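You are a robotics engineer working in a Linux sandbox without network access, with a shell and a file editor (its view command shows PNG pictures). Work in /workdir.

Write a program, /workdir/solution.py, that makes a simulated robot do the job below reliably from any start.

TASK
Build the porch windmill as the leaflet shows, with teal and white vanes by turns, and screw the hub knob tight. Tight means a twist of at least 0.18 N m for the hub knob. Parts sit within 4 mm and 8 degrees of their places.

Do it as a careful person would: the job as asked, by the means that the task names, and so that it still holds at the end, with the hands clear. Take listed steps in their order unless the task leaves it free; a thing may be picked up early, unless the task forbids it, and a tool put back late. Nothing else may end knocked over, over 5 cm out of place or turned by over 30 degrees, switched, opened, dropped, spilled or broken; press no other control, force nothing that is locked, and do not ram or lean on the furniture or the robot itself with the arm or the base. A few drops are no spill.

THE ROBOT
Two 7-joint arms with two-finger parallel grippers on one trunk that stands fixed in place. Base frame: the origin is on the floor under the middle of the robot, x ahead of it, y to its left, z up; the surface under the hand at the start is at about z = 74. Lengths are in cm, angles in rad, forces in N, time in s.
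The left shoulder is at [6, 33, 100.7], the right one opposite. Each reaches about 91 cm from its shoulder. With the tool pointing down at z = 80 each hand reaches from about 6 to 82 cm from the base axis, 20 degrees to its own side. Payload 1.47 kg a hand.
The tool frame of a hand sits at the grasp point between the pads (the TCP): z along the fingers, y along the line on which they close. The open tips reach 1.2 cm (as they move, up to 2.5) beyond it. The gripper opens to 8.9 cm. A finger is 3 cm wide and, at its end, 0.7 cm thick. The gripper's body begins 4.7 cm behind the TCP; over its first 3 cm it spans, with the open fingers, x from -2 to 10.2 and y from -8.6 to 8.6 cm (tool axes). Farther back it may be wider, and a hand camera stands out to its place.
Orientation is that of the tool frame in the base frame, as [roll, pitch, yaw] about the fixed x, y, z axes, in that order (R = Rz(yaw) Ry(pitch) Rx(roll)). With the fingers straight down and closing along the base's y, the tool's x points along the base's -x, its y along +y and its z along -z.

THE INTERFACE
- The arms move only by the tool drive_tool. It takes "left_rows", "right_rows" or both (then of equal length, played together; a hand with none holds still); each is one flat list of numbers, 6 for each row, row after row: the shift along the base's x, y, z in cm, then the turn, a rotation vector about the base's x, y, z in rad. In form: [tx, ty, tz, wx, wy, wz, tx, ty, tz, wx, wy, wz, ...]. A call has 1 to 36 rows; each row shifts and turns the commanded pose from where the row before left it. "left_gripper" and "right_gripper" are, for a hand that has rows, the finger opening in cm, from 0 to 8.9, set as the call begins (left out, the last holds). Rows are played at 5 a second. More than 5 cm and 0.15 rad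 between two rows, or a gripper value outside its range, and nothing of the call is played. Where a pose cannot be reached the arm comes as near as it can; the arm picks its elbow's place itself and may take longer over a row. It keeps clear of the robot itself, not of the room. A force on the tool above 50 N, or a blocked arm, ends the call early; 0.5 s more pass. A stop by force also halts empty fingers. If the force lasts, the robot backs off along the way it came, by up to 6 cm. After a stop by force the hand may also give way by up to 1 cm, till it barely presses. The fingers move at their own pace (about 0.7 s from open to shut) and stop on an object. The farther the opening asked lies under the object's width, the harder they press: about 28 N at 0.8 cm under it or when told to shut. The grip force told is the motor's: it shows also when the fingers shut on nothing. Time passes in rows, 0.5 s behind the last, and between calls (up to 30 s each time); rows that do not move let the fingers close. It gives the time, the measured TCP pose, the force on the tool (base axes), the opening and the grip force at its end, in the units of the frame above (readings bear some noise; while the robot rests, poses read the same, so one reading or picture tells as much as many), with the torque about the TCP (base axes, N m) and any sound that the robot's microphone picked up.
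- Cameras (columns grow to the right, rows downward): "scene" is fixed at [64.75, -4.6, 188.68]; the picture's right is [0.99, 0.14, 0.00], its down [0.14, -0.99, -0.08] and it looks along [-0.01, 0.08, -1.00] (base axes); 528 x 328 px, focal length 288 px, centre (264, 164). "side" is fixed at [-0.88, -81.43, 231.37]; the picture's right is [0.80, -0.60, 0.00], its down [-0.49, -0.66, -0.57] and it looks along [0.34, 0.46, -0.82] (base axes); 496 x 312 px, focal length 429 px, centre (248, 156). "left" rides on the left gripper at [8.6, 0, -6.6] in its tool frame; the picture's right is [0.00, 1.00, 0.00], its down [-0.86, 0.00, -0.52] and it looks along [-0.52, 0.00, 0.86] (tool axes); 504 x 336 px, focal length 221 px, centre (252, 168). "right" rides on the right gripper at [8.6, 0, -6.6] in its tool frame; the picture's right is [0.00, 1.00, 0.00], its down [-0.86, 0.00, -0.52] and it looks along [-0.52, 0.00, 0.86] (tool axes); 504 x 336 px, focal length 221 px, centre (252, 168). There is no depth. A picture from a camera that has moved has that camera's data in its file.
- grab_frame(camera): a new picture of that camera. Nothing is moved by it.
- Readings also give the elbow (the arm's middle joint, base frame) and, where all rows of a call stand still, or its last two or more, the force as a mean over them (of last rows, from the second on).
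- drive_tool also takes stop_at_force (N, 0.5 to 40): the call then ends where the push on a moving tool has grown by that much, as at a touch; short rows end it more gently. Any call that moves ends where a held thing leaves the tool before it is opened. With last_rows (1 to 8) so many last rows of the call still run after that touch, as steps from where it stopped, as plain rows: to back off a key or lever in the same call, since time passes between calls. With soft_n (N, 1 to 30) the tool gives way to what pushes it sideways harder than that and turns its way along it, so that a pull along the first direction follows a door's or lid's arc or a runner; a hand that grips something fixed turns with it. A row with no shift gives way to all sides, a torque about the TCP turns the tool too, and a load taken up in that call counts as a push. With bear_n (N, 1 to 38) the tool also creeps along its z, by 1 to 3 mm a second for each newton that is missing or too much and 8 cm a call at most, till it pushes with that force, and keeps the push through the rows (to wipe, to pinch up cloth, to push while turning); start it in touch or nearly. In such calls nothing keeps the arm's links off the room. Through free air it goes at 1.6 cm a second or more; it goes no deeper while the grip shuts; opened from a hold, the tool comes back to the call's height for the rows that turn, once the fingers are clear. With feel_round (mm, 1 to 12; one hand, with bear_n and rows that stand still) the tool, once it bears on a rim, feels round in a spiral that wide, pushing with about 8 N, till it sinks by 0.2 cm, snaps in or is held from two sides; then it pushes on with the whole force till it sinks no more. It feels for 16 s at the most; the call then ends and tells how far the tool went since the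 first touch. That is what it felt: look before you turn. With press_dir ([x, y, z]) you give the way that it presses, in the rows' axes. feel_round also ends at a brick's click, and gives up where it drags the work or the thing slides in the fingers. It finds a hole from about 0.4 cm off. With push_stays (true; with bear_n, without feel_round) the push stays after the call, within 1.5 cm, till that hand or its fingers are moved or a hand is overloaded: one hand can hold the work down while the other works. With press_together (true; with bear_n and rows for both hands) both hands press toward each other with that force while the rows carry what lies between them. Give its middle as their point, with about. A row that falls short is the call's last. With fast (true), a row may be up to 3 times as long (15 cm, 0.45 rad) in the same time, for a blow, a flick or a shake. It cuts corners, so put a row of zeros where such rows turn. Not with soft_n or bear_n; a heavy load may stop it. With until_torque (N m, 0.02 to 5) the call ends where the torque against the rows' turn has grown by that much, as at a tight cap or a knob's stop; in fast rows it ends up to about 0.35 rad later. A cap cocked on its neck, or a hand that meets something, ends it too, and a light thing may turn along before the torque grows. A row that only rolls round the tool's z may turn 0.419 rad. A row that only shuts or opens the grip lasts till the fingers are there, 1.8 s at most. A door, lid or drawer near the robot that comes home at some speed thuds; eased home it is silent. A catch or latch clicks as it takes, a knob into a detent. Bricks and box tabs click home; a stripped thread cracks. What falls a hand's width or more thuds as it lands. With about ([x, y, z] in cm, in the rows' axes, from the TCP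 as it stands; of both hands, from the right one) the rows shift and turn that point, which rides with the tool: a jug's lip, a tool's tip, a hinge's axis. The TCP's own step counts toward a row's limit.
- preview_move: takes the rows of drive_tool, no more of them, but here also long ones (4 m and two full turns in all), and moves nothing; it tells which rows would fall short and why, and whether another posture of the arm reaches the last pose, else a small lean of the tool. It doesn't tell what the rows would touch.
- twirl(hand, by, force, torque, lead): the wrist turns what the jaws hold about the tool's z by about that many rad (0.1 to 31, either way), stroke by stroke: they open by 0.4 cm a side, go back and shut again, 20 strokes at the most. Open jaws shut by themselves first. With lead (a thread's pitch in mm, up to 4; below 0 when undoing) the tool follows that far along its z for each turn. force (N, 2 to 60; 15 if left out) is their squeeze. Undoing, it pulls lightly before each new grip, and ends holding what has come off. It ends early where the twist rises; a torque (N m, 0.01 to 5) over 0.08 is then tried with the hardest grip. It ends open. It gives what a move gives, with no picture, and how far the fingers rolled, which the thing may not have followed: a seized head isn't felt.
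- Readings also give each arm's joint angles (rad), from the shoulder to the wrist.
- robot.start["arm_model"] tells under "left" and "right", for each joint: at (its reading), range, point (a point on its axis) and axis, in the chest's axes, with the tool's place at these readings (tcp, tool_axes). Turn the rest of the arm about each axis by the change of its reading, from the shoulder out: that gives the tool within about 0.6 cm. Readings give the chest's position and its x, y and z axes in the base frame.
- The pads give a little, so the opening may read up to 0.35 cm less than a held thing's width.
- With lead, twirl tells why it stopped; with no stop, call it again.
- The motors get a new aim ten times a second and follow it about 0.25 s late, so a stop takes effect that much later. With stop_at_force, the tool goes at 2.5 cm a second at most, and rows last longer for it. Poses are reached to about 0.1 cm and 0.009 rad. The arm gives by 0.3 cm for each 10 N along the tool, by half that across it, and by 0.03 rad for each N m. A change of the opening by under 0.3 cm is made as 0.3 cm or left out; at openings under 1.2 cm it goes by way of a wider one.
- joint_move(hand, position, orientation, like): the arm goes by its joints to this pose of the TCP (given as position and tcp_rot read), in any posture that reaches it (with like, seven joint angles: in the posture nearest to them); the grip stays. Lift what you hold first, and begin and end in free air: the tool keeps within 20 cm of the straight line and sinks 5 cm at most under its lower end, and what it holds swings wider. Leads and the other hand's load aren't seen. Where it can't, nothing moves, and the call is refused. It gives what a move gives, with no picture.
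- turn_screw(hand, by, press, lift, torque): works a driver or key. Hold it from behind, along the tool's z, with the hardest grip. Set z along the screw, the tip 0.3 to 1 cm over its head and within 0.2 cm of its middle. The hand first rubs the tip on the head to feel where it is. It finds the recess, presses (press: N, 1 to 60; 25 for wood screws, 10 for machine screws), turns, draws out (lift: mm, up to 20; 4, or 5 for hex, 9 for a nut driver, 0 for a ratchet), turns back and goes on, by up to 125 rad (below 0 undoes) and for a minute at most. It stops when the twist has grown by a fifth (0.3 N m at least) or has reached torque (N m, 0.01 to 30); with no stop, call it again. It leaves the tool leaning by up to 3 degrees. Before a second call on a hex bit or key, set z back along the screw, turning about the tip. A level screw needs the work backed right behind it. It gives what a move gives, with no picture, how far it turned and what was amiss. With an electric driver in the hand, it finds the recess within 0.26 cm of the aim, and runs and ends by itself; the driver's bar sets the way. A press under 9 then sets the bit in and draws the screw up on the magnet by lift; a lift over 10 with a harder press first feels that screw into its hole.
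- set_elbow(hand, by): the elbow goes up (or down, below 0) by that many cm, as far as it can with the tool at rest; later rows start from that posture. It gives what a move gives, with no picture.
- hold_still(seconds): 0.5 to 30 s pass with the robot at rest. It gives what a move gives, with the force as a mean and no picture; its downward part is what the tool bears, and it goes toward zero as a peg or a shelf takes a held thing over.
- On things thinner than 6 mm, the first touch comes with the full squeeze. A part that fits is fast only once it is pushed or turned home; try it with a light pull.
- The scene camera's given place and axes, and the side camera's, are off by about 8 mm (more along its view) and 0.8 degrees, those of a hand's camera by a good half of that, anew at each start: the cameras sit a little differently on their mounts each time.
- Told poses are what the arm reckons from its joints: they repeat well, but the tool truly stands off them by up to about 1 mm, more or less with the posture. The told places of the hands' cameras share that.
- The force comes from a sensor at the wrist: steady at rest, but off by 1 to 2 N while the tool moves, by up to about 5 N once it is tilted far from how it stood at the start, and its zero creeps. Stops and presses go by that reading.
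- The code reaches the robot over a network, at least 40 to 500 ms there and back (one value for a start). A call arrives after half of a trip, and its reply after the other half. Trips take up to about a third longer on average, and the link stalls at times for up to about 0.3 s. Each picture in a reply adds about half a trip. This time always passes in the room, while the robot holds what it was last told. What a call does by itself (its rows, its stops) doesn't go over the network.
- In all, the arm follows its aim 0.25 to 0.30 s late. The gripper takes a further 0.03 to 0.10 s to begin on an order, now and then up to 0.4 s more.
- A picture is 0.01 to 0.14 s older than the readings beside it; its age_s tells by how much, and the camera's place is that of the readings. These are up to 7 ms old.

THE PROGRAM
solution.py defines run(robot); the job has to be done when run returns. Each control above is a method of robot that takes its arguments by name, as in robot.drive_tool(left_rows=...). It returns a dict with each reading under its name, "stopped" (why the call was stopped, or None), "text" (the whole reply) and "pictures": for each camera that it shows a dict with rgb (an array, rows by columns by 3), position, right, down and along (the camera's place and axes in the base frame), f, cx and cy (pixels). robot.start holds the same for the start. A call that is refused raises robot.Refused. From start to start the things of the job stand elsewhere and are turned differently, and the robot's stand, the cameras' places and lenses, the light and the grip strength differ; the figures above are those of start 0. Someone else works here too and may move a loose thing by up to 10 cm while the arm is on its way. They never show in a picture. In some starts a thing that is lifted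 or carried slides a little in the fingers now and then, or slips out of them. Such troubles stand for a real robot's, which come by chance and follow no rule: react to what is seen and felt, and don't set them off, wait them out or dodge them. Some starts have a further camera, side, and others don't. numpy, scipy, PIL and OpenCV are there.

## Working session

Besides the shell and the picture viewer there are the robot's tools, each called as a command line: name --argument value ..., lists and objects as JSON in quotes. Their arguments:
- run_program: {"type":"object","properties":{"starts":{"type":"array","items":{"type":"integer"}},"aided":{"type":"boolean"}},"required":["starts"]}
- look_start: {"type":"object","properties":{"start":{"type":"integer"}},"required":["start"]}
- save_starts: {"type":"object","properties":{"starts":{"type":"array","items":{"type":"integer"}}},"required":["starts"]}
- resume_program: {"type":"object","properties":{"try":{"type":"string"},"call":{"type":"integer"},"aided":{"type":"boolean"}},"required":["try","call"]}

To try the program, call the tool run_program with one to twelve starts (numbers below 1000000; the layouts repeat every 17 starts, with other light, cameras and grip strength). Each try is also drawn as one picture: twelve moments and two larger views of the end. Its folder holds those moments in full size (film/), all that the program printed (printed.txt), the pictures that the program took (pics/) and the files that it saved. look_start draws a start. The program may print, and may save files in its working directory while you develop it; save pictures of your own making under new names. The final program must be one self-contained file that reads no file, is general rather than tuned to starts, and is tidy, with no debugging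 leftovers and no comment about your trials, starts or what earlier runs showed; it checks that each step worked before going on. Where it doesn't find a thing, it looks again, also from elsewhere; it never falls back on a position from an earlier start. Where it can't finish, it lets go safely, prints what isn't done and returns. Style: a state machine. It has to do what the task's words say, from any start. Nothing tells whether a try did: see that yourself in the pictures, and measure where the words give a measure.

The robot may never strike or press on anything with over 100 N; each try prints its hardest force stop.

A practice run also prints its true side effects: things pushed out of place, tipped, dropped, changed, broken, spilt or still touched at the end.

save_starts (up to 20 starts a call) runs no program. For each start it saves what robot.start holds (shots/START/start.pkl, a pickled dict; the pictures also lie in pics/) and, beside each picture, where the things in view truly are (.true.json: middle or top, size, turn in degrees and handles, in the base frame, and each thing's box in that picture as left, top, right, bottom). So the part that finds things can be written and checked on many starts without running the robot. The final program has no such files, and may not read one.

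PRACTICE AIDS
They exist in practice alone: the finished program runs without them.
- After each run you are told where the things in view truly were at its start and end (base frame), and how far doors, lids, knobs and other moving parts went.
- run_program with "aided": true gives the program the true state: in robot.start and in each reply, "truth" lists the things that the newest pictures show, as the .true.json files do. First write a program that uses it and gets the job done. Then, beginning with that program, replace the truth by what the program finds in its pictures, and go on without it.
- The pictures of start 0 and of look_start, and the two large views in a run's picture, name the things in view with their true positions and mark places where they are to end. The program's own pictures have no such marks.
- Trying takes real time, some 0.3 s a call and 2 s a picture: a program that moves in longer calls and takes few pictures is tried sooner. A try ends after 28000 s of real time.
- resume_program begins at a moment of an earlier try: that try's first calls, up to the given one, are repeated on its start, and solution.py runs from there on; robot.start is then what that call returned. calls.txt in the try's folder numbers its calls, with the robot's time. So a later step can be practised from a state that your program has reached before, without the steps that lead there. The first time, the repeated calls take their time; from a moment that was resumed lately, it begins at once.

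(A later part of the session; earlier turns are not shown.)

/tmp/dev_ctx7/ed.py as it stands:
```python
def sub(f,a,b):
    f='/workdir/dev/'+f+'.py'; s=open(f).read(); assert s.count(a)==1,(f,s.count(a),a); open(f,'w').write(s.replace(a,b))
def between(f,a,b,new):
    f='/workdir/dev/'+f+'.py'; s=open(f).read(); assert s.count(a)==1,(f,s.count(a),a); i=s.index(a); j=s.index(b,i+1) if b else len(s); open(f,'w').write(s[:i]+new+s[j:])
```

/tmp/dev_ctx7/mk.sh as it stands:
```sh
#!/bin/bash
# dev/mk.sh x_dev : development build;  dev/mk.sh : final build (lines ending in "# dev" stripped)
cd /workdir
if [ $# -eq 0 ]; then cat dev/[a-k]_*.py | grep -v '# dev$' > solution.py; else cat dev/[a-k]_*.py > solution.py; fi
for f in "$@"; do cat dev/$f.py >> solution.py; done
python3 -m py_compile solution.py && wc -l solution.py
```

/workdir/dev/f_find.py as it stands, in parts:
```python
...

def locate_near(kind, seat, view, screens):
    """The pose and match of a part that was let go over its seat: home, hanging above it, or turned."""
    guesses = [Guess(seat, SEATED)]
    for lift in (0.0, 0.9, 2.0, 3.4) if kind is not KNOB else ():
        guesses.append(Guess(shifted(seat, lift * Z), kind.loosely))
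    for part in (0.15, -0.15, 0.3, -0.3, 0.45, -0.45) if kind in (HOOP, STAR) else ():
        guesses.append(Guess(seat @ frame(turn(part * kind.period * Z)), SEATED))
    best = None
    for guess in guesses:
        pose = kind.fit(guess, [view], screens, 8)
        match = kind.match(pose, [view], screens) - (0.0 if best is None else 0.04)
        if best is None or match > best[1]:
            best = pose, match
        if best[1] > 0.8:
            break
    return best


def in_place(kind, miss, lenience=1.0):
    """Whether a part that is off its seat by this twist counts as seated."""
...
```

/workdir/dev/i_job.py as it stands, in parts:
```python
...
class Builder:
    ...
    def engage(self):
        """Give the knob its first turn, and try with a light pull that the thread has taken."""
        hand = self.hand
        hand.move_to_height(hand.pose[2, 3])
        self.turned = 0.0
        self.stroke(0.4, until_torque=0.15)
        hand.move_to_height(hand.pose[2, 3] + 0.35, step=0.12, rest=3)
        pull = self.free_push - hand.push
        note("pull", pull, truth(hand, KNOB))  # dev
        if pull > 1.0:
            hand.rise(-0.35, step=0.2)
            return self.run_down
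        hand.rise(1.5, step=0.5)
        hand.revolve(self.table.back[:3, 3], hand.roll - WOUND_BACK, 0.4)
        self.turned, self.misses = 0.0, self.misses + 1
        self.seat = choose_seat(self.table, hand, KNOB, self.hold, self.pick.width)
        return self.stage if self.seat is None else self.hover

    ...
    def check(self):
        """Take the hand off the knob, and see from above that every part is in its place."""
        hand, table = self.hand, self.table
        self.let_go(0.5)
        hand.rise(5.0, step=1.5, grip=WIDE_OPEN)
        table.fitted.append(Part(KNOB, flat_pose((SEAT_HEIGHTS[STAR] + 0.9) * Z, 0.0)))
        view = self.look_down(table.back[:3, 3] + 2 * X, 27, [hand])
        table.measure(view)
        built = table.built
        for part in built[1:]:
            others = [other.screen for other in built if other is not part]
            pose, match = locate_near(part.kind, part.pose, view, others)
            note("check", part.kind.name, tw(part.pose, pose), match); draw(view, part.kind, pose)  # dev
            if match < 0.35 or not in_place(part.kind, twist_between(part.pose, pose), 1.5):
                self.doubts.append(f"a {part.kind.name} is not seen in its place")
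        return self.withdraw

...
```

```bash
cd /workdir && ls runs | tail -15 && grep -n -i "pull\|knob" runs/034_start194/out.txt | cut -c1-220 | head -80
```

```text
032_start182
032_start184
033_start180
034_start194
034_start197
034_start198
034_start200
034_start202
034_start203
034_start204
034_start205
034_start206
034_start207
034_start208
034_start209
3:parts [('white vane', [53.4, -32.8, 76.5], 1), ('teal vane', [70.7, 37.8, 76.4], 1), ('disc', [78.4, -47.6, 75.8], 1), ('teal vane', [56.2, 32.2, 76.4], 1), ('teal vane', [72.4, 22.9, 76.4], 0), ('teal vane', [56.7, 12
384:knob [ 60.35 -58.12  75.31] moved [-0.05 -0.15 -0.1 ] match 0.65 tilt 0.13
403:lowered above -0.17 end -0.35 [-0.3  0.2  2.6]  off [ 0.05 -0.02 -0.16 -0.16 -0.07  0.13] 0 knob right
406:pull 0.2 
414:lowered above 0.11 end -0.35 [1.3 0.9 0.3] stopped in row 7 (right hand): the force on the tool changed by as muc off [-0.   -0.02  0.12 -0.15 -0.08 -0.26] 1 knob right
417:pull -0.2 
425:lowered above 0.08 end -0.35 [0.9 0.9 0. ] stopped in row 7 (right hand): the force on the tool changed by as muc off [ 0.   -0.04  0.07 -0.23 -0.13 -0.51] 2 knob right
428:pull 0.1 
436:lowered above 0.05 end -0.35 [1.2 0.9 0. ] stopped in row 7 (right hand): the force on the tool changed by as muc off [ 0.08  0.09  0.03  0.24 -0.18 -0.55] 3 knob right
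439:pull -0.1 
447:lowered above 0.16 end -0.35 [1.2 0.8 0.3] stopped in row 7 (right hand): the force on the tool changed by as muc off [-0.09 -0.08  0.16  0.08  0.04 -0.76] 4 knob right
450:pull 0.2 
458:lowered above 0.21 end -0.35 [1.  0.6 0.6] stopped in row 6 (right hand): the force on the tool changed by as muc off [ 0.06 -0.05  0.22 -0.19 -0.11 -1.01] 5 knob right
461:pull 0.1 
469:lowered above 0.19 end -0.35 [1.4 0.6 0.6] stopped in row 7 (right hand): the force on the tool changed by as muc off [ 0.01  0.11  0.22 -0.21 -0.12 -0.98] 6 knob right
472:pull 0.0 
480:lowered above 0.17 end -0.35 [1.5 0.8 0.8] stopped in row 7 (right hand): the force on the tool changed by as muc off [-0.09 -0.18  0.17  0.07  0.12 -1.18] 7 knob right
483:pull 0.2 
498:knob [50.44  7.77 76.31] moved [-0.15  0.3  -0.03] match 0.6 tilt 60.39
510:knob [50.27  7.75 76.17] moved [-0.15 -0.05 -0.17] match 0.6 tilt 89.07
533:knob [50.62  7.37 76.2 ] moved [-0.    0.05 -0.58] match 0.89 tilt 3.78
552:lowered above -0.13 end -0.35 [-1.4  1.7  4. ]  off [-0.01  0.01 -0.16  0.02 -0.17  0.28] 0 knob left
555:pull 3.4 
598:check knob [-0.01 -0.01 -0.01 -0.04  0.72 -2.13] 0.78
```

```bash
cd /workdir && grep -n -A8 "^def nudge" dev/h_plan.py; for d in runs/03[0-4]_*; do [ -f $d/out.txt ] && echo "$d $(grep '^pull' $d/out.txt | awk '{printf "%s ", $2}')"; done | awk 'NF>2'; grep -h "^check" runs/034_start208/out.txt; grep -h "^check" runs/03[014]_*/out.txt | awk '{print $NF}' | sort -n | head -20 | tr '\n' ' '
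```

```text
127:def nudge(count):
128-    """Ever wider small shifts, with slight tilts that bring the arm's joints onto other steps."""
129-    return frame(turn(0.003 * min(count, 1) * heading(1.7 * count)), 0.04 * math.sqrt(count) * heading(2.4 * count))
130-
131-
132-def choose_seat(table, hand, kind, hold, width):
133-    """The seat that the hand reaches best with a part held this way, or None."""
134-    if not can_fit(kind, hold, width):
135-        return None
runs/034_start194 0.2 -0.2 0.1 -0.1 0.2 0.1 0.0 0.2 3.4 
check teal vane [-0.03  0.04  0.01  0.07 -0.2  -0.43] 0.8
check teal vane [-0.02 -0.02  0.03 -0.03 -0.29 -0.23] 0.85
check teal vane [-0.03 -0.02  0.03 -0.31 -0.46  0.38] 0.82
check teal vane [-0.04 -0.01  0.04 -0.7  -0.58  0.35] 0.78
check white vane [-0.08  0.03  0.01 -0.22 -0.71  0.  ] 0.83
check white vane [-0.06 -0.02  0.04 -0.66 -1.    0.9 ] 0.86
check white vane [-0.38  0.1   1.07  1.83  1.98  0.69] 0.76
check white vane [-0.09  0.01  0.04 -0.63 -0.65 -0.6 ] 0.91
check hoop [ 0.01  0.06 -0.   -0.56  0.19 -0.11] 0.52
check disc [ 0.05  0.01  0.11  0.27  0.28 -0.  ] 0.96
check star [ 0.05 -0.03 -0.06 -0.13 -0.01 -0.21] 0.93
check knob [-0.04 -0.   -0.02  0.17  0.43 -1.56] 0.72
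0.51 0.52 0.52 0.55 0.56 0.57 0.57 0.58 0.58 0.59 0.59 0.59 0.59 0.6 0.6 0.6 0.61 0.62 0.62 0.62 
```

```bash
cd /workdir && cat dev/a_base.py dev/e_hand.py && cat dev/h_plan.py
```

```text
"""Build the porch windmill: teal and white vanes by turns, hoop, disc and star, and the hub knob screwed tight.

Everything is found in the pictures of the hands' cameras, by fitting the parts' shapes to edges.
The job is run by the state machine Builder, at the end of this file:

    survey -> select -> inspect -> approach -> grasp -> weigh_up -> hover -> lower -> verify -> select ...
    and for the knob: ... lower -> engage -> run_down -> tighten -> check -> withdraw -> report

search, review, shift, stage, ease, press, recover and give_up deal with parts that are moved, awkward or lost.
Lengths are in cm and angles in rad; a pose is a 4 x 4 matrix, in the base frame unless told otherwise.
"""

import collections
import functools
import itertools
import math

import cv2
import numpy as np
from scipy.spatial.transform import Rotation

X, Y, Z = np.eye(3)


def unit(v):
    v = np.asarray(v, float)
    return v / (np.linalg.norm(v, axis=-1, keepdims=True) + 1e-12)


def turn(vector):
    """The rotation matrix of a rotation vector."""
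    return cv2.Rodrigues(np.asarray(vector, float).reshape(3, 1))[0]


def turn_vector(matrix):
    return Rotation.from_matrix(matrix).as_rotvec()


def frame(rotation=None, origin=(0, 0, 0)):
    pose = np.eye(4)
    if rotation is not None:
        pose[:3, :3] = rotation
    pose[:3, 3] = origin
    return pose


def squared_up(pose):
    """A pose with the rounding errors taken out of its rotation."""
    return frame(Rotation.from_matrix(pose[:3, :3]).as_matrix(), pose[:3, 3])


def inverse(pose):
    return frame(pose[:3, :3].T, -pose[:3, :3].T @ pose[:3, 3])


def carry(pose, points):
    return np.asarray(points, float) @ pose[:3, :3].T + pose[:3, 3]


def shifted(pose, by):
    return frame(pose[:3, :3], pose[:3, 3] + by)


def flat_pose(origin, yaw):
    return frame(turn(yaw * Z), origin)


def yaw_of(pose):
    return math.atan2(pose[1, 0], pose[0, 0])


def tilt_of(pose):
    return math.acos(min(1.0, max(-1.0, pose[2, 2])))


def wrap(angle, period=2 * math.pi):
    return (angle + period / 2) % period - period / 2


def heading(angle):
    return np.array([math.cos(angle), math.sin(angle), 0.0])


def tool_axes(yaw, lean=0.0):
    """Fingers down, the camera looking toward yaw, the tips leaning that way by lean."""
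    return turn(yaw * Z) @ turn(-lean * Y) @ np.diag([-1.0, 1.0, -1.0])


class Setback(Exception):
    """A step did not go as planned; the job is taken up again from a fresh look."""


class Rig:
    """The robot, its newest readings, and the height at which its hands pass over everything."""

    def __init__(self, robot):
        self.robot, self.readings = robot, robot.start
        self.height = BOARD_LEVEL + 17

    def call(self, control, **arguments):
        """Work a control; gives why it was stopped or refused, or None."""
        try:
            self.readings = getattr(self.robot, control)(**arguments)
        except self.robot.Refused as refusal:
            return f"{control} was refused: {refusal}"
        return self.readings["stopped"]


class Hand:
    """One arm with its gripper and camera. Its aim is the commanded pose, from which rows go on."""

    def __init__(self, rig, name):
        self.rig, self.name = rig, name
        self.kinematics = Kinematics(rig.robot.start, name)
        self.side = math.copysign(1.0, self.kinematics.shoulder[1])
        self.camera = Camera()
        self.aim = self.pose
        self.parked = False
        self.barred = []

    def reading(self, key):
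        return np.array(self.rig.readings[f"{self.name}_{key}"], float)

    @property
    def pose(self):
        return frame(Rotation.from_euler("xyz", self.reading("tcp_rot")).as_matrix(), self.reading("position"))

    @property
    def opening(self):
        return float(self.reading("opening"))

    @property
    def push(self):
        return float(self.reading("ft_force")[2])

    @property
    def twist(self):
        """The torque against a clockwise turn, seen from above."""
        return float(self.reading("wrist_torque")[2])

    @property
    def roll(self):
        """The last joint's angle, counted about the tool's z."""
        return self.kinematics.roll_sense * self.reading("joint angles")[6]

    def reaches(self, goal, *onward):
        """Whether the hand can travel to a goal, which it has not lately failed to do, and go on to further poses."""
        if any(self.rig.readings["time_s"] < until and alike(goal, pose, 3.0) for pose, until in self.barred):
            return False
        return (all(self.kinematics.spare_reach(pose) > 0.4 for pose in (goal, *onward))
                and all(self.kinematics.postures(pose) for pose in (goal, *onward, self.above(goal))))

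    def look(self):
        picture = self.rig.robot.grab_frame(camera=self.name)["pictures"][self.name]
        return View(picture, self.camera, self.opening, self.reading("position"))

    def follow(self, poses, grip=None, **options):
        """Pass through poses, one a row; gives why the move was stopped, or None."""
        if grip is not None:
            options[f"{self.name}_gripper"] = float(np.clip(grip, 0, WIDE_OPEN))
        for first in range(0, len(poses), 36):
            path = [self.aim, *poses[first:first + 36]]
            rows = [np.r_[b[:3, 3] - a[:3, 3], turn_vector(b[:3, :3] @ a[:3, :3].T)] for a, b in zip(path, path[1:])]
            stopped = self.rig.call("drive_tool", **{f"{self.name}_rows": np.ravel(rows).tolist()}, **options)
            self.aim = self.pose if stopped else path[-1]
            if stopped and "row's line" in stopped:
                way = unit(path[-1][:3, 3] - path[0][:3, 3])
                self.aim = shifted(path[-1], way * (way @ (self.aim[:3, 3] - path[-1][:3, 3])))
            if stopped:
                return stopped
        return None

    def glide(self, goal, step=4.0, rest=0, grip=None, **options):
        """Go straight to a pose and rest there for some rows; gives why the move was stopped, or None."""
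        shift, spin = goal[:3, 3] - self.aim[:3, 3], turn_vector(goal[:3, :3] @ self.aim[:3, :3].T)
        count = max(1, math.ceil(max(np.linalg.norm(shift) / step, np.linalg.norm(spin) / 0.13)))
        poses = [frame(turn(part * spin) @ self.aim[:3, :3], self.aim[:3, 3] + part * shift)
                 for part in np.arange(1, count + 1) / count]
        return self.follow(poses + [goal] * rest, grip, **options)

    def rise(self, by, **options):
        return self.glide(shifted(self.aim, by * Z), **options)

    def move_to_height(self, height, **options):
        return self.rise(height - self.aim[2, 3], **options)

    def home_in(self):
        """Correct the aim where the arm has come to rest beside it."""
        goal = self.aim
        for allowed in (0.035, 0.05, 0.07):
            off = (self.pose - goal)[:3, 3] * [1, 1, 0]
            if np.linalg.norm(off) > allowed:
                self.aim = shifted(goal, 0.8 * off)
                self.glide(goal, rest=1)

    def revolve(self, centre, angle, step, sink=0.0, **options):
        """Turn about an upright axis through the centre, anticlockwise from above."""
        count = math.ceil(abs(angle) / step)
        turns = [flat_pose(centre - part * sink * Z, part * angle) for part in np.arange(1, count + 1) / count]
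        return self.follow([pose @ shifted(self.aim, -centre) for pose in turns], **options)

    def grip(self, opening):
        self.follow([self.aim] * 2, opening)

    def above(self, pose, under=0.0):
        """The pose raised to the travel height or so far under it, and drawn inward if it is out of reach there."""
        pose = shifted(pose, max(0.0, self.rig.height - under - pose[2, 3]) * Z)
        inward = unit((self.kinematics.shoulder - pose[:3, 3]) * [1, 1, 0])
        for _ in range(60):
            if self.kinematics.spare_reach(pose) < 0.6:
                pose = shifted(pose, 0.25 * inward)
        return pose

    def swing(self, goal, final):
        """Go by the joints to a pose, in the posture from which the final pose is reached."""
        wanted = (self.kinematics.postures(final) or [np.zeros(7)])[0]
        postures = sorted(self.kinematics.postures(goal), key=lambda joints: np.abs(joints - wanted).max())
        like = {"like": postures[0].tolist()} if postures else {}
        stopped = self.rig.call("joint_move", hand=self.name, position=goal[:3, 3].tolist(), **like,
                                orientation=Rotation.from_matrix(goal[:3, :3]).as_euler("xyz").tolist())
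        self.aim = self.pose if stopped else goal
        return stopped

    def travel(self, goal, grip=None, way=None):
        """Along a way, or else up to the travel height and across; then down to the goal, to rest there."""
        self.parked = False
        if way:
            stopped = self.glide(way[0], 2.0) or self.follow(way[1:])
        else:
            stopped = self.aim[2, 3] < self.rig.height - 1 and self.glide(self.above(self.aim))
            stopped = stopped or self.swing(self.above(goal), goal)
        stopped = stopped or self.glide(goal, 3.0, 2, grip)
        miss = twist_between(goal, self.pose)
        if not stopped and (np.linalg.norm(miss[:3]) > 0.6 or np.linalg.norm(miss[3:]) > 0.04):
            stopped = "it fell short"
        if stopped:
            if "left the tool" not in stopped:
                self.barred.append((goal, self.rig.readings["time_s"] + 150))
            raise Setback(f"the {self.name} hand did not get to its goal: {stopped}")

    def park(self):
        if not self.parked:
            self.travel(frame(tool_axes(math.pi), [38, 52 * self.side, self.rig.height + 8]))
            self.parked = True


# ---------------------------------------------------------------- planning

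Grasp = collections.namedtuple("Grasp", "cost tool width")
Pick = collections.namedtuple("Pick", "cost hand tool width opening")
APPROACH, DETOUR = 6.0, 8.0
WOUND_BACK = -2.2


def pinch(grip_frame, width, lean, tips):
    """The tool closing along a frame's y, with the middle of its finger tips at a place in that frame."""
    axes = tool_axes(0.0, lean)
    return grip_frame @ frame(axes, np.array(tips) - finger_length(width) * axes[:, 2])


def shank_grasps(pose):
    """High on a vane's shank, so that its root can enter the hub; less rolled than a rolled vane if need be.

    A vane that lies on its face is best taken leaning far over its root, to be stood on its tip and tipped over.
    """
    roll, face_down = wrap(math.atan2(pose[2, 1], pose[2, 2]), math.pi), pose[2, 2] < 0
    upright = pose @ frame(turn(math.pi * X), 1.66 * Z) if face_down else pose
    for back in (0.0, 0.33, 0.66, 1.0) if abs(roll) > 0.1 else (0.0,):
        width = 1.27 * math.cos(back * roll) + 1.2 * abs(math.sin(back * roll))
        shank, cost = upright @ frame(turn(-back * roll * X), 0.83 * Z), 8 * abs(back * roll)
        for rank, z in enumerate((0.6, 0.9, 1.2) if face_down else ()):
            yield Grasp(cost + rank, pinch(shank @ flat_pose((4.3, 0, 0), math.pi), width, -0.96, (0, 0, z)), width)
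        for lean in np.radians([0, 5, -5, 10, -10, 20, -20, 30, -30]):
            x, corner = 2.55 + 1.3 * min(math.tan(lean), 0.0), FINGER_HALF * abs(math.sin(lean))
            high = 0.8 + max(math.sin(lean), 0.0) if abs(lean) < 0.2 else 0.8
            for rank, z in enumerate([0.45, 0.7] if back else [high, 0.7 + corner, 1.02 + corner]):
                for side, spin in enumerate((math.pi, 0.0)):
                    tips = 0, 0, max(z, 0.2 + corner) - 0.83
                    tool = pinch(shank @ flat_pose((x, 0, 0), spin), width, lean * math.cos(spin), tips)
                    yield Grasp(cost + rank + 6 * abs(lean) + 1.5 * side + DETOUR * face_down, tool, width)


def freeing_grasps(pose):
    """Across a vane anywhere along it, which serves only to get it out of a tight place."""
    for x, swing, roll, spin in itertools.product((-0.6, 0.8, 2.3, 5.8, 7.8, 9.8, 11.6), (0, 0.25, -0.25),
                                                  (0, 0.3, -0.3), (0, math.pi)):
        grip_frame = frame(turn((yaw_of(pose) + swing + spin) * Z) @ turn(roll * X), carry(pose, (x, 0, 0.83)))
        points = carry(inverse(grip_frame) @ pose, TEAL.shape.edges[:, 0])
        _, y, z = points[np.abs(points[:, 0]) < PAD_HALF].T
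        top = min(z[np.abs(y - side) < 0.15].max() for side in (y.min(), y.max()))
        tool = pinch(grip_frame, np.ptp(y), 0.0, (0, (y.min() + y.max()) / 2, top - 0.5))
        yield Grasp(DETOUR + 6 + 4 * abs(swing) + 2 * abs(roll), tool, np.ptp(y))


def rim_grasps(pose, spins, width, low, middle=(0, 0, 0), leans=(0, 7, 14, 21, 28), cost=0.0):
    """Across a flat part, with the lowest corners of the fingers at a height; leaning, close to those corners."""
    for spin in spins:
        for lean in np.radians(sorted({sign * lean for lean in leans for sign in (1, -1)})):
            overlap = np.clip(0.35 / max(abs(math.tan(lean)), 1e-3), 0.75, FINGER_HALF)
            tips = np.sign(lean) * (FINGER_HALF * math.cos(lean) - overlap), 0, low + FINGER_HALF * abs(math.sin(lean))
            grip_frame = pose @ flat_pose((0, 0, 0), spin[0]) @ flat_pose(middle, spin[1])
            yield Grasp(cost + 6 * abs(lean), pinch(grip_frame, width, lean, tips), width)


def awkwardness(tool, axis):
    """A cost for how far a part's axis is off the tool's; the tool can lean farther with its camera uppermost."""
    angle = math.acos(np.clip(-tool[:3, 2] @ axis, -1, 1))
    return 4 * angle + (3.0 if angle > 0.6 and tool[:3, 0] @ axis < 0 else 0.0)


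def knob_grasps(pose):
    """By the head, or by the collar if that is uppermost; closing level, and as nearly along its axis as may be."""
    axis = pose[:3, 2] if tilt_of(pose) > 0.2 else Z
    if abs(axis[2]) > 0.95:
        yaws = np.arange(24) * math.pi / 12
    else:
        yaws = math.atan2(axis[1], axis[0]) + np.array([0, math.pi])
    depths = [(0.7, 2.64), (0.45, 2.64), (0.22, 2.64), (-0.1, 2.64)] + [(-0.75, 1.6)] * int(axis[2] < -0.95)
    leans = np.radians([0, 10, -10, 20, -20, 30, -30, 38, -38])
    for yaw, lean, (beyond, width) in itertools.product(yaws, leans, depths):
        if width > 2 or not lean:
            tips = beyond * tool_axes(0.0, lean)[:, 2]
            tool = pinch(flat_pose(carry(pose, KNOB.middle), yaw), width, lean, tips)
            yield Grasp(awkwardness(tool, axis) + (0.7 - beyond) * (4 if axis[2] > 0 else 1), tool, width)


def grasps(part):
    if part.kind in VANES:
        return [*shank_grasps(part.pose), *freeing_grasps(part.pose)]
    if part.kind is KNOB:
        return knob_grasps(part.pose)
    if part.kind is STAR:
        spins = [(k * STAR.period, flip) for k in range(5) for flip in (math.pi / 2, -math.pi / 2)]
        across = [(spin, flip + math.pi / 2) for spin, flip in spins]
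        return [*rim_grasps(part.pose, spins, 5.12, 0.2, (0.37, 0, 0), (0, 6)),
                *rim_grasps(part.pose, across, 5.57, 0.2, (0.9, 0, 0), cost=1.5)]
    if part.kind is DISC:
        return rim_grasps(part.pose, [(k * math.pi / 12, 0.0) for k in range(24)], 5.8, 0.2)
    flats = [((k + 0.5) * EIGHTH, 0.0) for k in range(8)]
    return rim_grasps(part.pose, flats, 3.33, 1.42) if tilt_of(part.pose) < 1 else []


def finger_tips(hold, width):
    """Points along the ends of the fingers, in the frame of the part that they hold."""
    tips = [[x, side * (width / 2 + 0.35), finger_length(width)] for x in np.linspace(-1.6, 1.6, 9) for side in (1, -1)]
    return carry(inverse(hold), tips)


def entry_depth(hold):
    """How deep a vane held this way enters its keyhole before the fingers meet the hub."""
    tips = finger_tips(hold, 1.27)
    return min(1.1, tips[tips[:, 0] < HUB_RADIUS - KEYHOLE_RADIUS + 0.15, 2].min(initial=9.0) - 0.12)


def can_fit(kind, hold, width):
    """Whether a part that is held this way can be put in its place."""
    grasp, tips = inverse(hold), finger_tips(hold, width)
    lean = math.acos(np.clip(-grasp[2, 2], -1, 1))
    if kind in VANES:
        return lean < 0.3 and abs(grasp[2, 1]) < 0.1 and entry_depth(hold) > 0.4 and 1.2 < tips[:, 0].mean() < 3.2
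    if kind is KNOB:
        return lean < 0.09 and np.linalg.norm(hold[:2, 3]) < 0.25 and tips[:, 2].min() > 0.25
    return lean < 0.6 and tips[:, 2].min() > (0.03 if kind is STAR else -0.7)


def hovering(kind, seat):
    """A pose straight above the seat and clear of the stud."""
    return shifted(seat, (STUD_TOP + (1.0 if kind in VANES else 0.8) - seat[2, 3]) * Z)


def nudge(count):
    """Ever wider small shifts, with slight tilts that bring the arm's joints onto other steps."""
    return frame(turn(0.003 * min(count, 1) * heading(1.7 * count)), 0.04 * math.sqrt(count) * heading(2.4 * count))


def choose_seat(table, hand, kind, hold, width):
    """The seat that the hand reaches best with a part held this way, or None."""
    if not can_fit(kind, hold, width):
        return None
    options = []
    for seat in table.seats(kind):
        hover, tool = (table.back @ pose @ inverse(hold) for pose in (hovering(kind, seat), seat))
        screwing = [frame(tool_axes(0.0), hover[:3, 3])] if kind is KNOB else []
        if min(map(hand.kinematics.spare_reach, [hover, tool, *screwing])) > 0.5:
            options.append((hand.kinematics.rough_roll(hover), seat, hover, tool))
    wanted = WOUND_BACK if kind is KNOB else hand.roll / 2
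    for roll, seat, hover, tool in sorted(options, key=lambda option: abs(option[0] - wanted)):
        if hand.reaches(hover, tool):
            return seat
    return None


def backed_off(tool, by=APPROACH):
    return shifted(tool, -by * tool[:3, 2])


def strain(hand, tool):
    """A small cost for a pose that is far from the hand's shoulder or near the end of its wrist's roll."""
    roll = abs(hand.kinematics.rough_roll(tool))
    return 0.005 * np.linalg.norm(hand.kinematics.shoulder - tool[:3, 3]) + 0.03 * roll + max(0.0, roll - 2.4)


def choose_pick(table, hands, part, avoid=(), near=None):
    """The best way to pick a part up, near a pose if one is given; a detour by way of a free spot costs more."""
    relief = Relief(table, table.heights([other for other in table.loose if other is not part]), part.middle)
    options = []
    for grasp in grasps(part):
        if grasp.tool[2, 2] > -0.5 or near is not None and not alike(grasp.tool, near, 2.5):
            continue
        poses = backed_off(grasp.tool), grasp.tool, shifted(grasp.tool, 3 * Z)
        able = [(hand, strain(hand, grasp.tool)) for hand in hands
                if all(hand.kinematics.spare_reach(pose) > 0.5 for pose in poses)]
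        for narrow, slack in enumerate((1.6, 0.7)) if able else ():
            headroom, brush = relief.room(grasp.tool, grasp.width + slack, grasp.width)
            if headroom > -0.25:
                cost = grasp.cost + narrow + 0.7 * brush + 40 * max(0.0, 0.05 - headroom)
                cost += 4 * sum(alike(grasp.tool, failed, 0.8) for failed in avoid)
                for (hand, extra), detour in itertools.product(able, (False, True)):
                    pick = Pick(cost + extra + DETOUR * detour, hand, grasp.tool, grasp.width, grasp.width + slack)
                    options.append((pick, detour, poses))
    for pick, detour, poses in sorted(options, key=lambda option: option[0].cost):
        hold = inverse(pick.tool) @ part.pose
        leads_on = detour or choose_seat(table, pick.hand, part.kind, hold, pick.width) is not None
        if leads_on and pick.hand.reaches(*poses):
            return pick
    return None


def low_way(table, hand, goal, load):
    """Poses that take the gripper and a load straight to a goal, low over what lies between; or None."""
    tops = np.maximum(table.heights(), table.clutter).clip(table.level + 2.5, None)
    paint(tops, [cells_of(arc(BACK.size, centre=table.back[:2, 3]))], table.level + STUD_TOP)
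    tops = grown(tops, 2.0)
    points = np.r_[load, raised(box(-2.2, 10.4, -6, 6), -4.6), raised(box(-1.7, 1.7, -4, 4), 2.0)]
    start, shift = hand.aim, (goal - hand.aim)[:3, 3]
    short = wrap(math.atan2(goal[1, 1], goal[0, 1]) - math.atan2(start[1, 1], start[0, 1]))
    for spin in (short, short - math.copysign(2 * math.pi, short)):
        tilt = turn_vector((turn(spin * Z) @ start[:3, :3]).T @ goal[:3, :3])
        steps = np.arange(2 + int(max(np.linalg.norm(shift) / 2.5, (abs(spin) + np.linalg.norm(tilt)) / 0.13)))
        poses = [frame(turn(part * spin * Z) @ start[:3, :3] @ turn(part * tilt),
                       (start[:3, 3] + part * shift) * [1, 1, 0]) for part in steps / steps[-1]]
        passing = [carry(pose, points) for pose in poses]
        needed = [1.5 + np.max(map_at(tops, cloud) - cloud[:, 2]) for cloud in passing]
        heights = np.max(needed - 2.0 * (np.abs(steps[:, None] - steps) - 2).clip(0), 1)
        way = [shifted(pose, height * Z) for pose, height in zip(poses, heights)]
        if heights.max() < hand.rig.height + 3 and hand.kinematics.passes(way, hand.reading("joint angles")):
            return way
        note("no way", heights.max(), spin, start[:3, 3], goal[:3, 3], hand.roll)  # dev
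    return None


def choose_drag(table, hands, way):
    """How to hold the windmill, by its stud or else by the star, all along a way."""
    spins = [(k * EIGHTH, 0.0) for k in range(8)]
    top = table.built[-1]
    holds = grasps(top) if top.kind is STAR else rim_grasps(table.back, spins, 0.8, STUD_TOP - 1.4)
    picks = [Pick(grasp.cost + strain(hand, grasp.tool), hand, grasp.tool, grasp.width, grasp.width + 2.5)
             for grasp in holds for hand in hands]
    for pick in sorted(picks, key=lambda pick: pick.cost):
        end = shifted(pick.tool, way)
        if pick.hand.reaches(backed_off(pick.tool), pick.tool, end, backed_off(end)):
            return pick
    raise Setback("no hand reaches the windmill")


def righting(kind, hold, width):
    """How to hold the tool so that the part stands as nearly upright as it can, with little way to fall."""
    up = tool_axes(0.0) @ hold[:3, 2]
    if kind in VANES and up[2] < -0.72:
        up = -up
    axis = unit(np.cross(up, Z)) if up[2] > -0.95 else Y
    for most in (1.0, 0.9, 0.8, 0.65, 0.5, 0.3, 0.0):
        tool = frame(turn(axis * min(math.acos(np.clip(up[2], -1, 1)), most)) @ tool_axes(0.0))
        floor = Part(kind, tool @ hold).lowest
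        steps = np.arange(-14, 14, CELL)
        plane = raised(np.stack(np.meshgrid(steps, steps), -1).reshape(-1, 2), floor)
        fall = max(0.0, 0.05 - Relief.headroom(plane, tool, width + 1.0, width)) * -tool[2, 2]
        if fall < 0.6:
            break
    middle = carry(tool @ hold, kind.middle)
    return shifted(tool, [-middle[0], -middle[1], fall - floor])


def let_fall(kind, pose):
    """A part as it will lie when it is let go in this pose: a vane tips over onto its nearer face."""
    if kind in VANES and abs(pose[2, 2]) < 0.8:
        up, corners = pose[:3, 2] * np.sign(pose[2, 2]), carry(pose, kind.shape.corners)
        foot = corners[corners[:, 2].argmin()]
        pose = frame(turn(math.acos(up[2]) * unit(np.cross(up, Z))), foot) @ shifted(pose, -foot)
        pose = shifted(pose, (foot[2] - Part(kind, pose).lowest) * Z)
    return Part(kind, pose)


def choose_stage(table, hands, hand, kind, hold, width):
    """Where the tool sets its part down: on a free, flat spot from which the part can be taken to a seat."""
    heights, stance = table.heights(), righting(kind, hold, width)
    levels = table.level, table.level - BOARD_THICKNESS
    free = np.max([distances((np.abs(heights - level) < 0.01) & table.bare) for level in levels], 0)
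    free[distances(table.ground < table.level - 0.1) > 14] = 0
    for centre in (table.back[:2, 3], table.middle):
        paint(free, [cells_of(arc(SWEEP + 0.5, centre=centre))], 0)
    spots = MAP_CORNER + 6 * CELL * np.argwhere(free[::6, ::6].T > 3.5)
    remoteness = np.max([np.linalg.norm(spots - each.kinematics.shoulder[:2], axis=1) for each in hands], 0)
    lying = let_fall(kind, stance @ hold).pose
    outline = np.concatenate([carry(pose, kind.shape.edges[::8, 0]) for pose in (stance @ hold, lying)])
    usable = []
    costs = np.maximum(remoteness, 62) + 0.15 * np.linalg.norm(spots - hand.aim[:2, 3], axis=1)
    for spot in spots[np.argsort(costs - 1.5 * np.minimum(map_at(free, spots), kind.size + 3))]:
        relief = None
        for yaw in np.arange(12) * math.pi / 6:
            place = flat_pose([*spot, map_at(table.ground, spot)], yaw)
            tool = place @ stance
            cramped = map_at(free, carry(place, outline)).min() < 1.2
            if cramped or hand.kinematics.spare_reach(shifted(tool, 5 * Z)) < 0.5:
                continue
            relief = relief or Relief(table, heights, place[:3, 3])
            headroom, brush = relief.room(tool, width + 1.0, width)
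            if headroom > -0.1 and brush == 0 and hand.reaches(shifted(tool, 4 * Z), tool):
                usable.append(tool)
                again = choose_pick(table, hands, Part(kind, place @ lying))
                if again and again.cost < 4 + 1.2 * DETOUR * (lying[2, 2] < 0) or kind is KNOB and tilt_of(lying) > 0.4:
                    return tool
                if len(usable) == 16:
                    return usable[0]
    return usable[0] if usable else None
```

```bash
cd /workdir && cp -r dev /tmp/dev_ctx8 && python3 - <<'EOF'
import sys
sys.path.insert(0,'dev')
from ed import sub
sub('dev/f_find.py','def locate_near(kind, seat, view, screens):','def locate_near(kind, seat, view, screens, enough=0.8):')
sub('dev/f_find.py','        if best[1] > 0.8:\n            break\n    return best\n\n\ndef in_place','        if best[1] > enough:\n            break\n    return best\n\n\ndef in_place')
sub('dev/i_job.py','pose, match = locate_near(part.kind, part.pose, view, others)','pose, match = locate_near(part.kind, part.pose, view, others, 0.6)')
sub('dev/i_job.py','self.turned, self.misses = 0.0, self.misses + 1','self.turned, self.misses = 0.0, self.misses + 3')
EOF
diff -r /tmp/dev_ctx8 dev -x __pycache__; dev/mk.sh; grep -n "note(\|draw(\|# dev\|traceback\|open(\|truth\|pickle" solution.py; awk 'length>120' solution.py | wc -l; python3 -m pyflakes solution.py 2>&1 | head; grep -n "#" solution.py
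```

```text
2009 solution.py
1992:    def withdraw(self):
0
python3.13: No module named pyflakes
89:# ---------------------------------------------------------------- shapes
92:# For each material, a mix of red, green and blue that is greater on the part than beside it:
93:# at its outline, and where a lit face meets a side wall.
126:        self.edges = np.zeros((0, 4, 3))  # point, its face's normal, the way out of that face, next face's normal
277:# ---------------------------------------------------------------- pictures
303:        # The camera's told place is smoother than the tool's reading, but stands a little off it.
535:# ---------------------------------------------------------------- arms and hands
780:# ---------------------------------------------------------------- finding things
973:    if kind is KNOB and tilt_of(best.pose) < 0.12:  # On its collar it can only stand square.
1108:        # A part that is not accounted for may have fallen on the windmill, where its outline is less clear.
1183:        lead = 0.035 if kind is STAR else 0.0  # The knob may drag the star clockwise as it comes tight.
1223:# ---------------------------------------------------------------- planning
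1503:# ---------------------------------------------------------------- the job
1535:    # Helpers of the states.
1606:    # Finding.
1699:    # Taking.
1779:    # Fitting.
1874:    # Screwing the knob on.
1951:    # Ending, and going on after trouble.Traceback (most recent call last):
  File "<stdin>", line 4, in <module>
  File "/workdir/dev/ed.py", line 2, in sub
    f='/workdir/dev/'+f+'.py'; s=open(f).read(); assert s.count(a)==1,(f,s.count(a),a); open(f,'w').write(s.replace(a,b))
                                 ~~~~^^^
FileNotFoundError: [Errno 2] No such file or directory: '/workdir/dev/dev/f_find.py.py'
```

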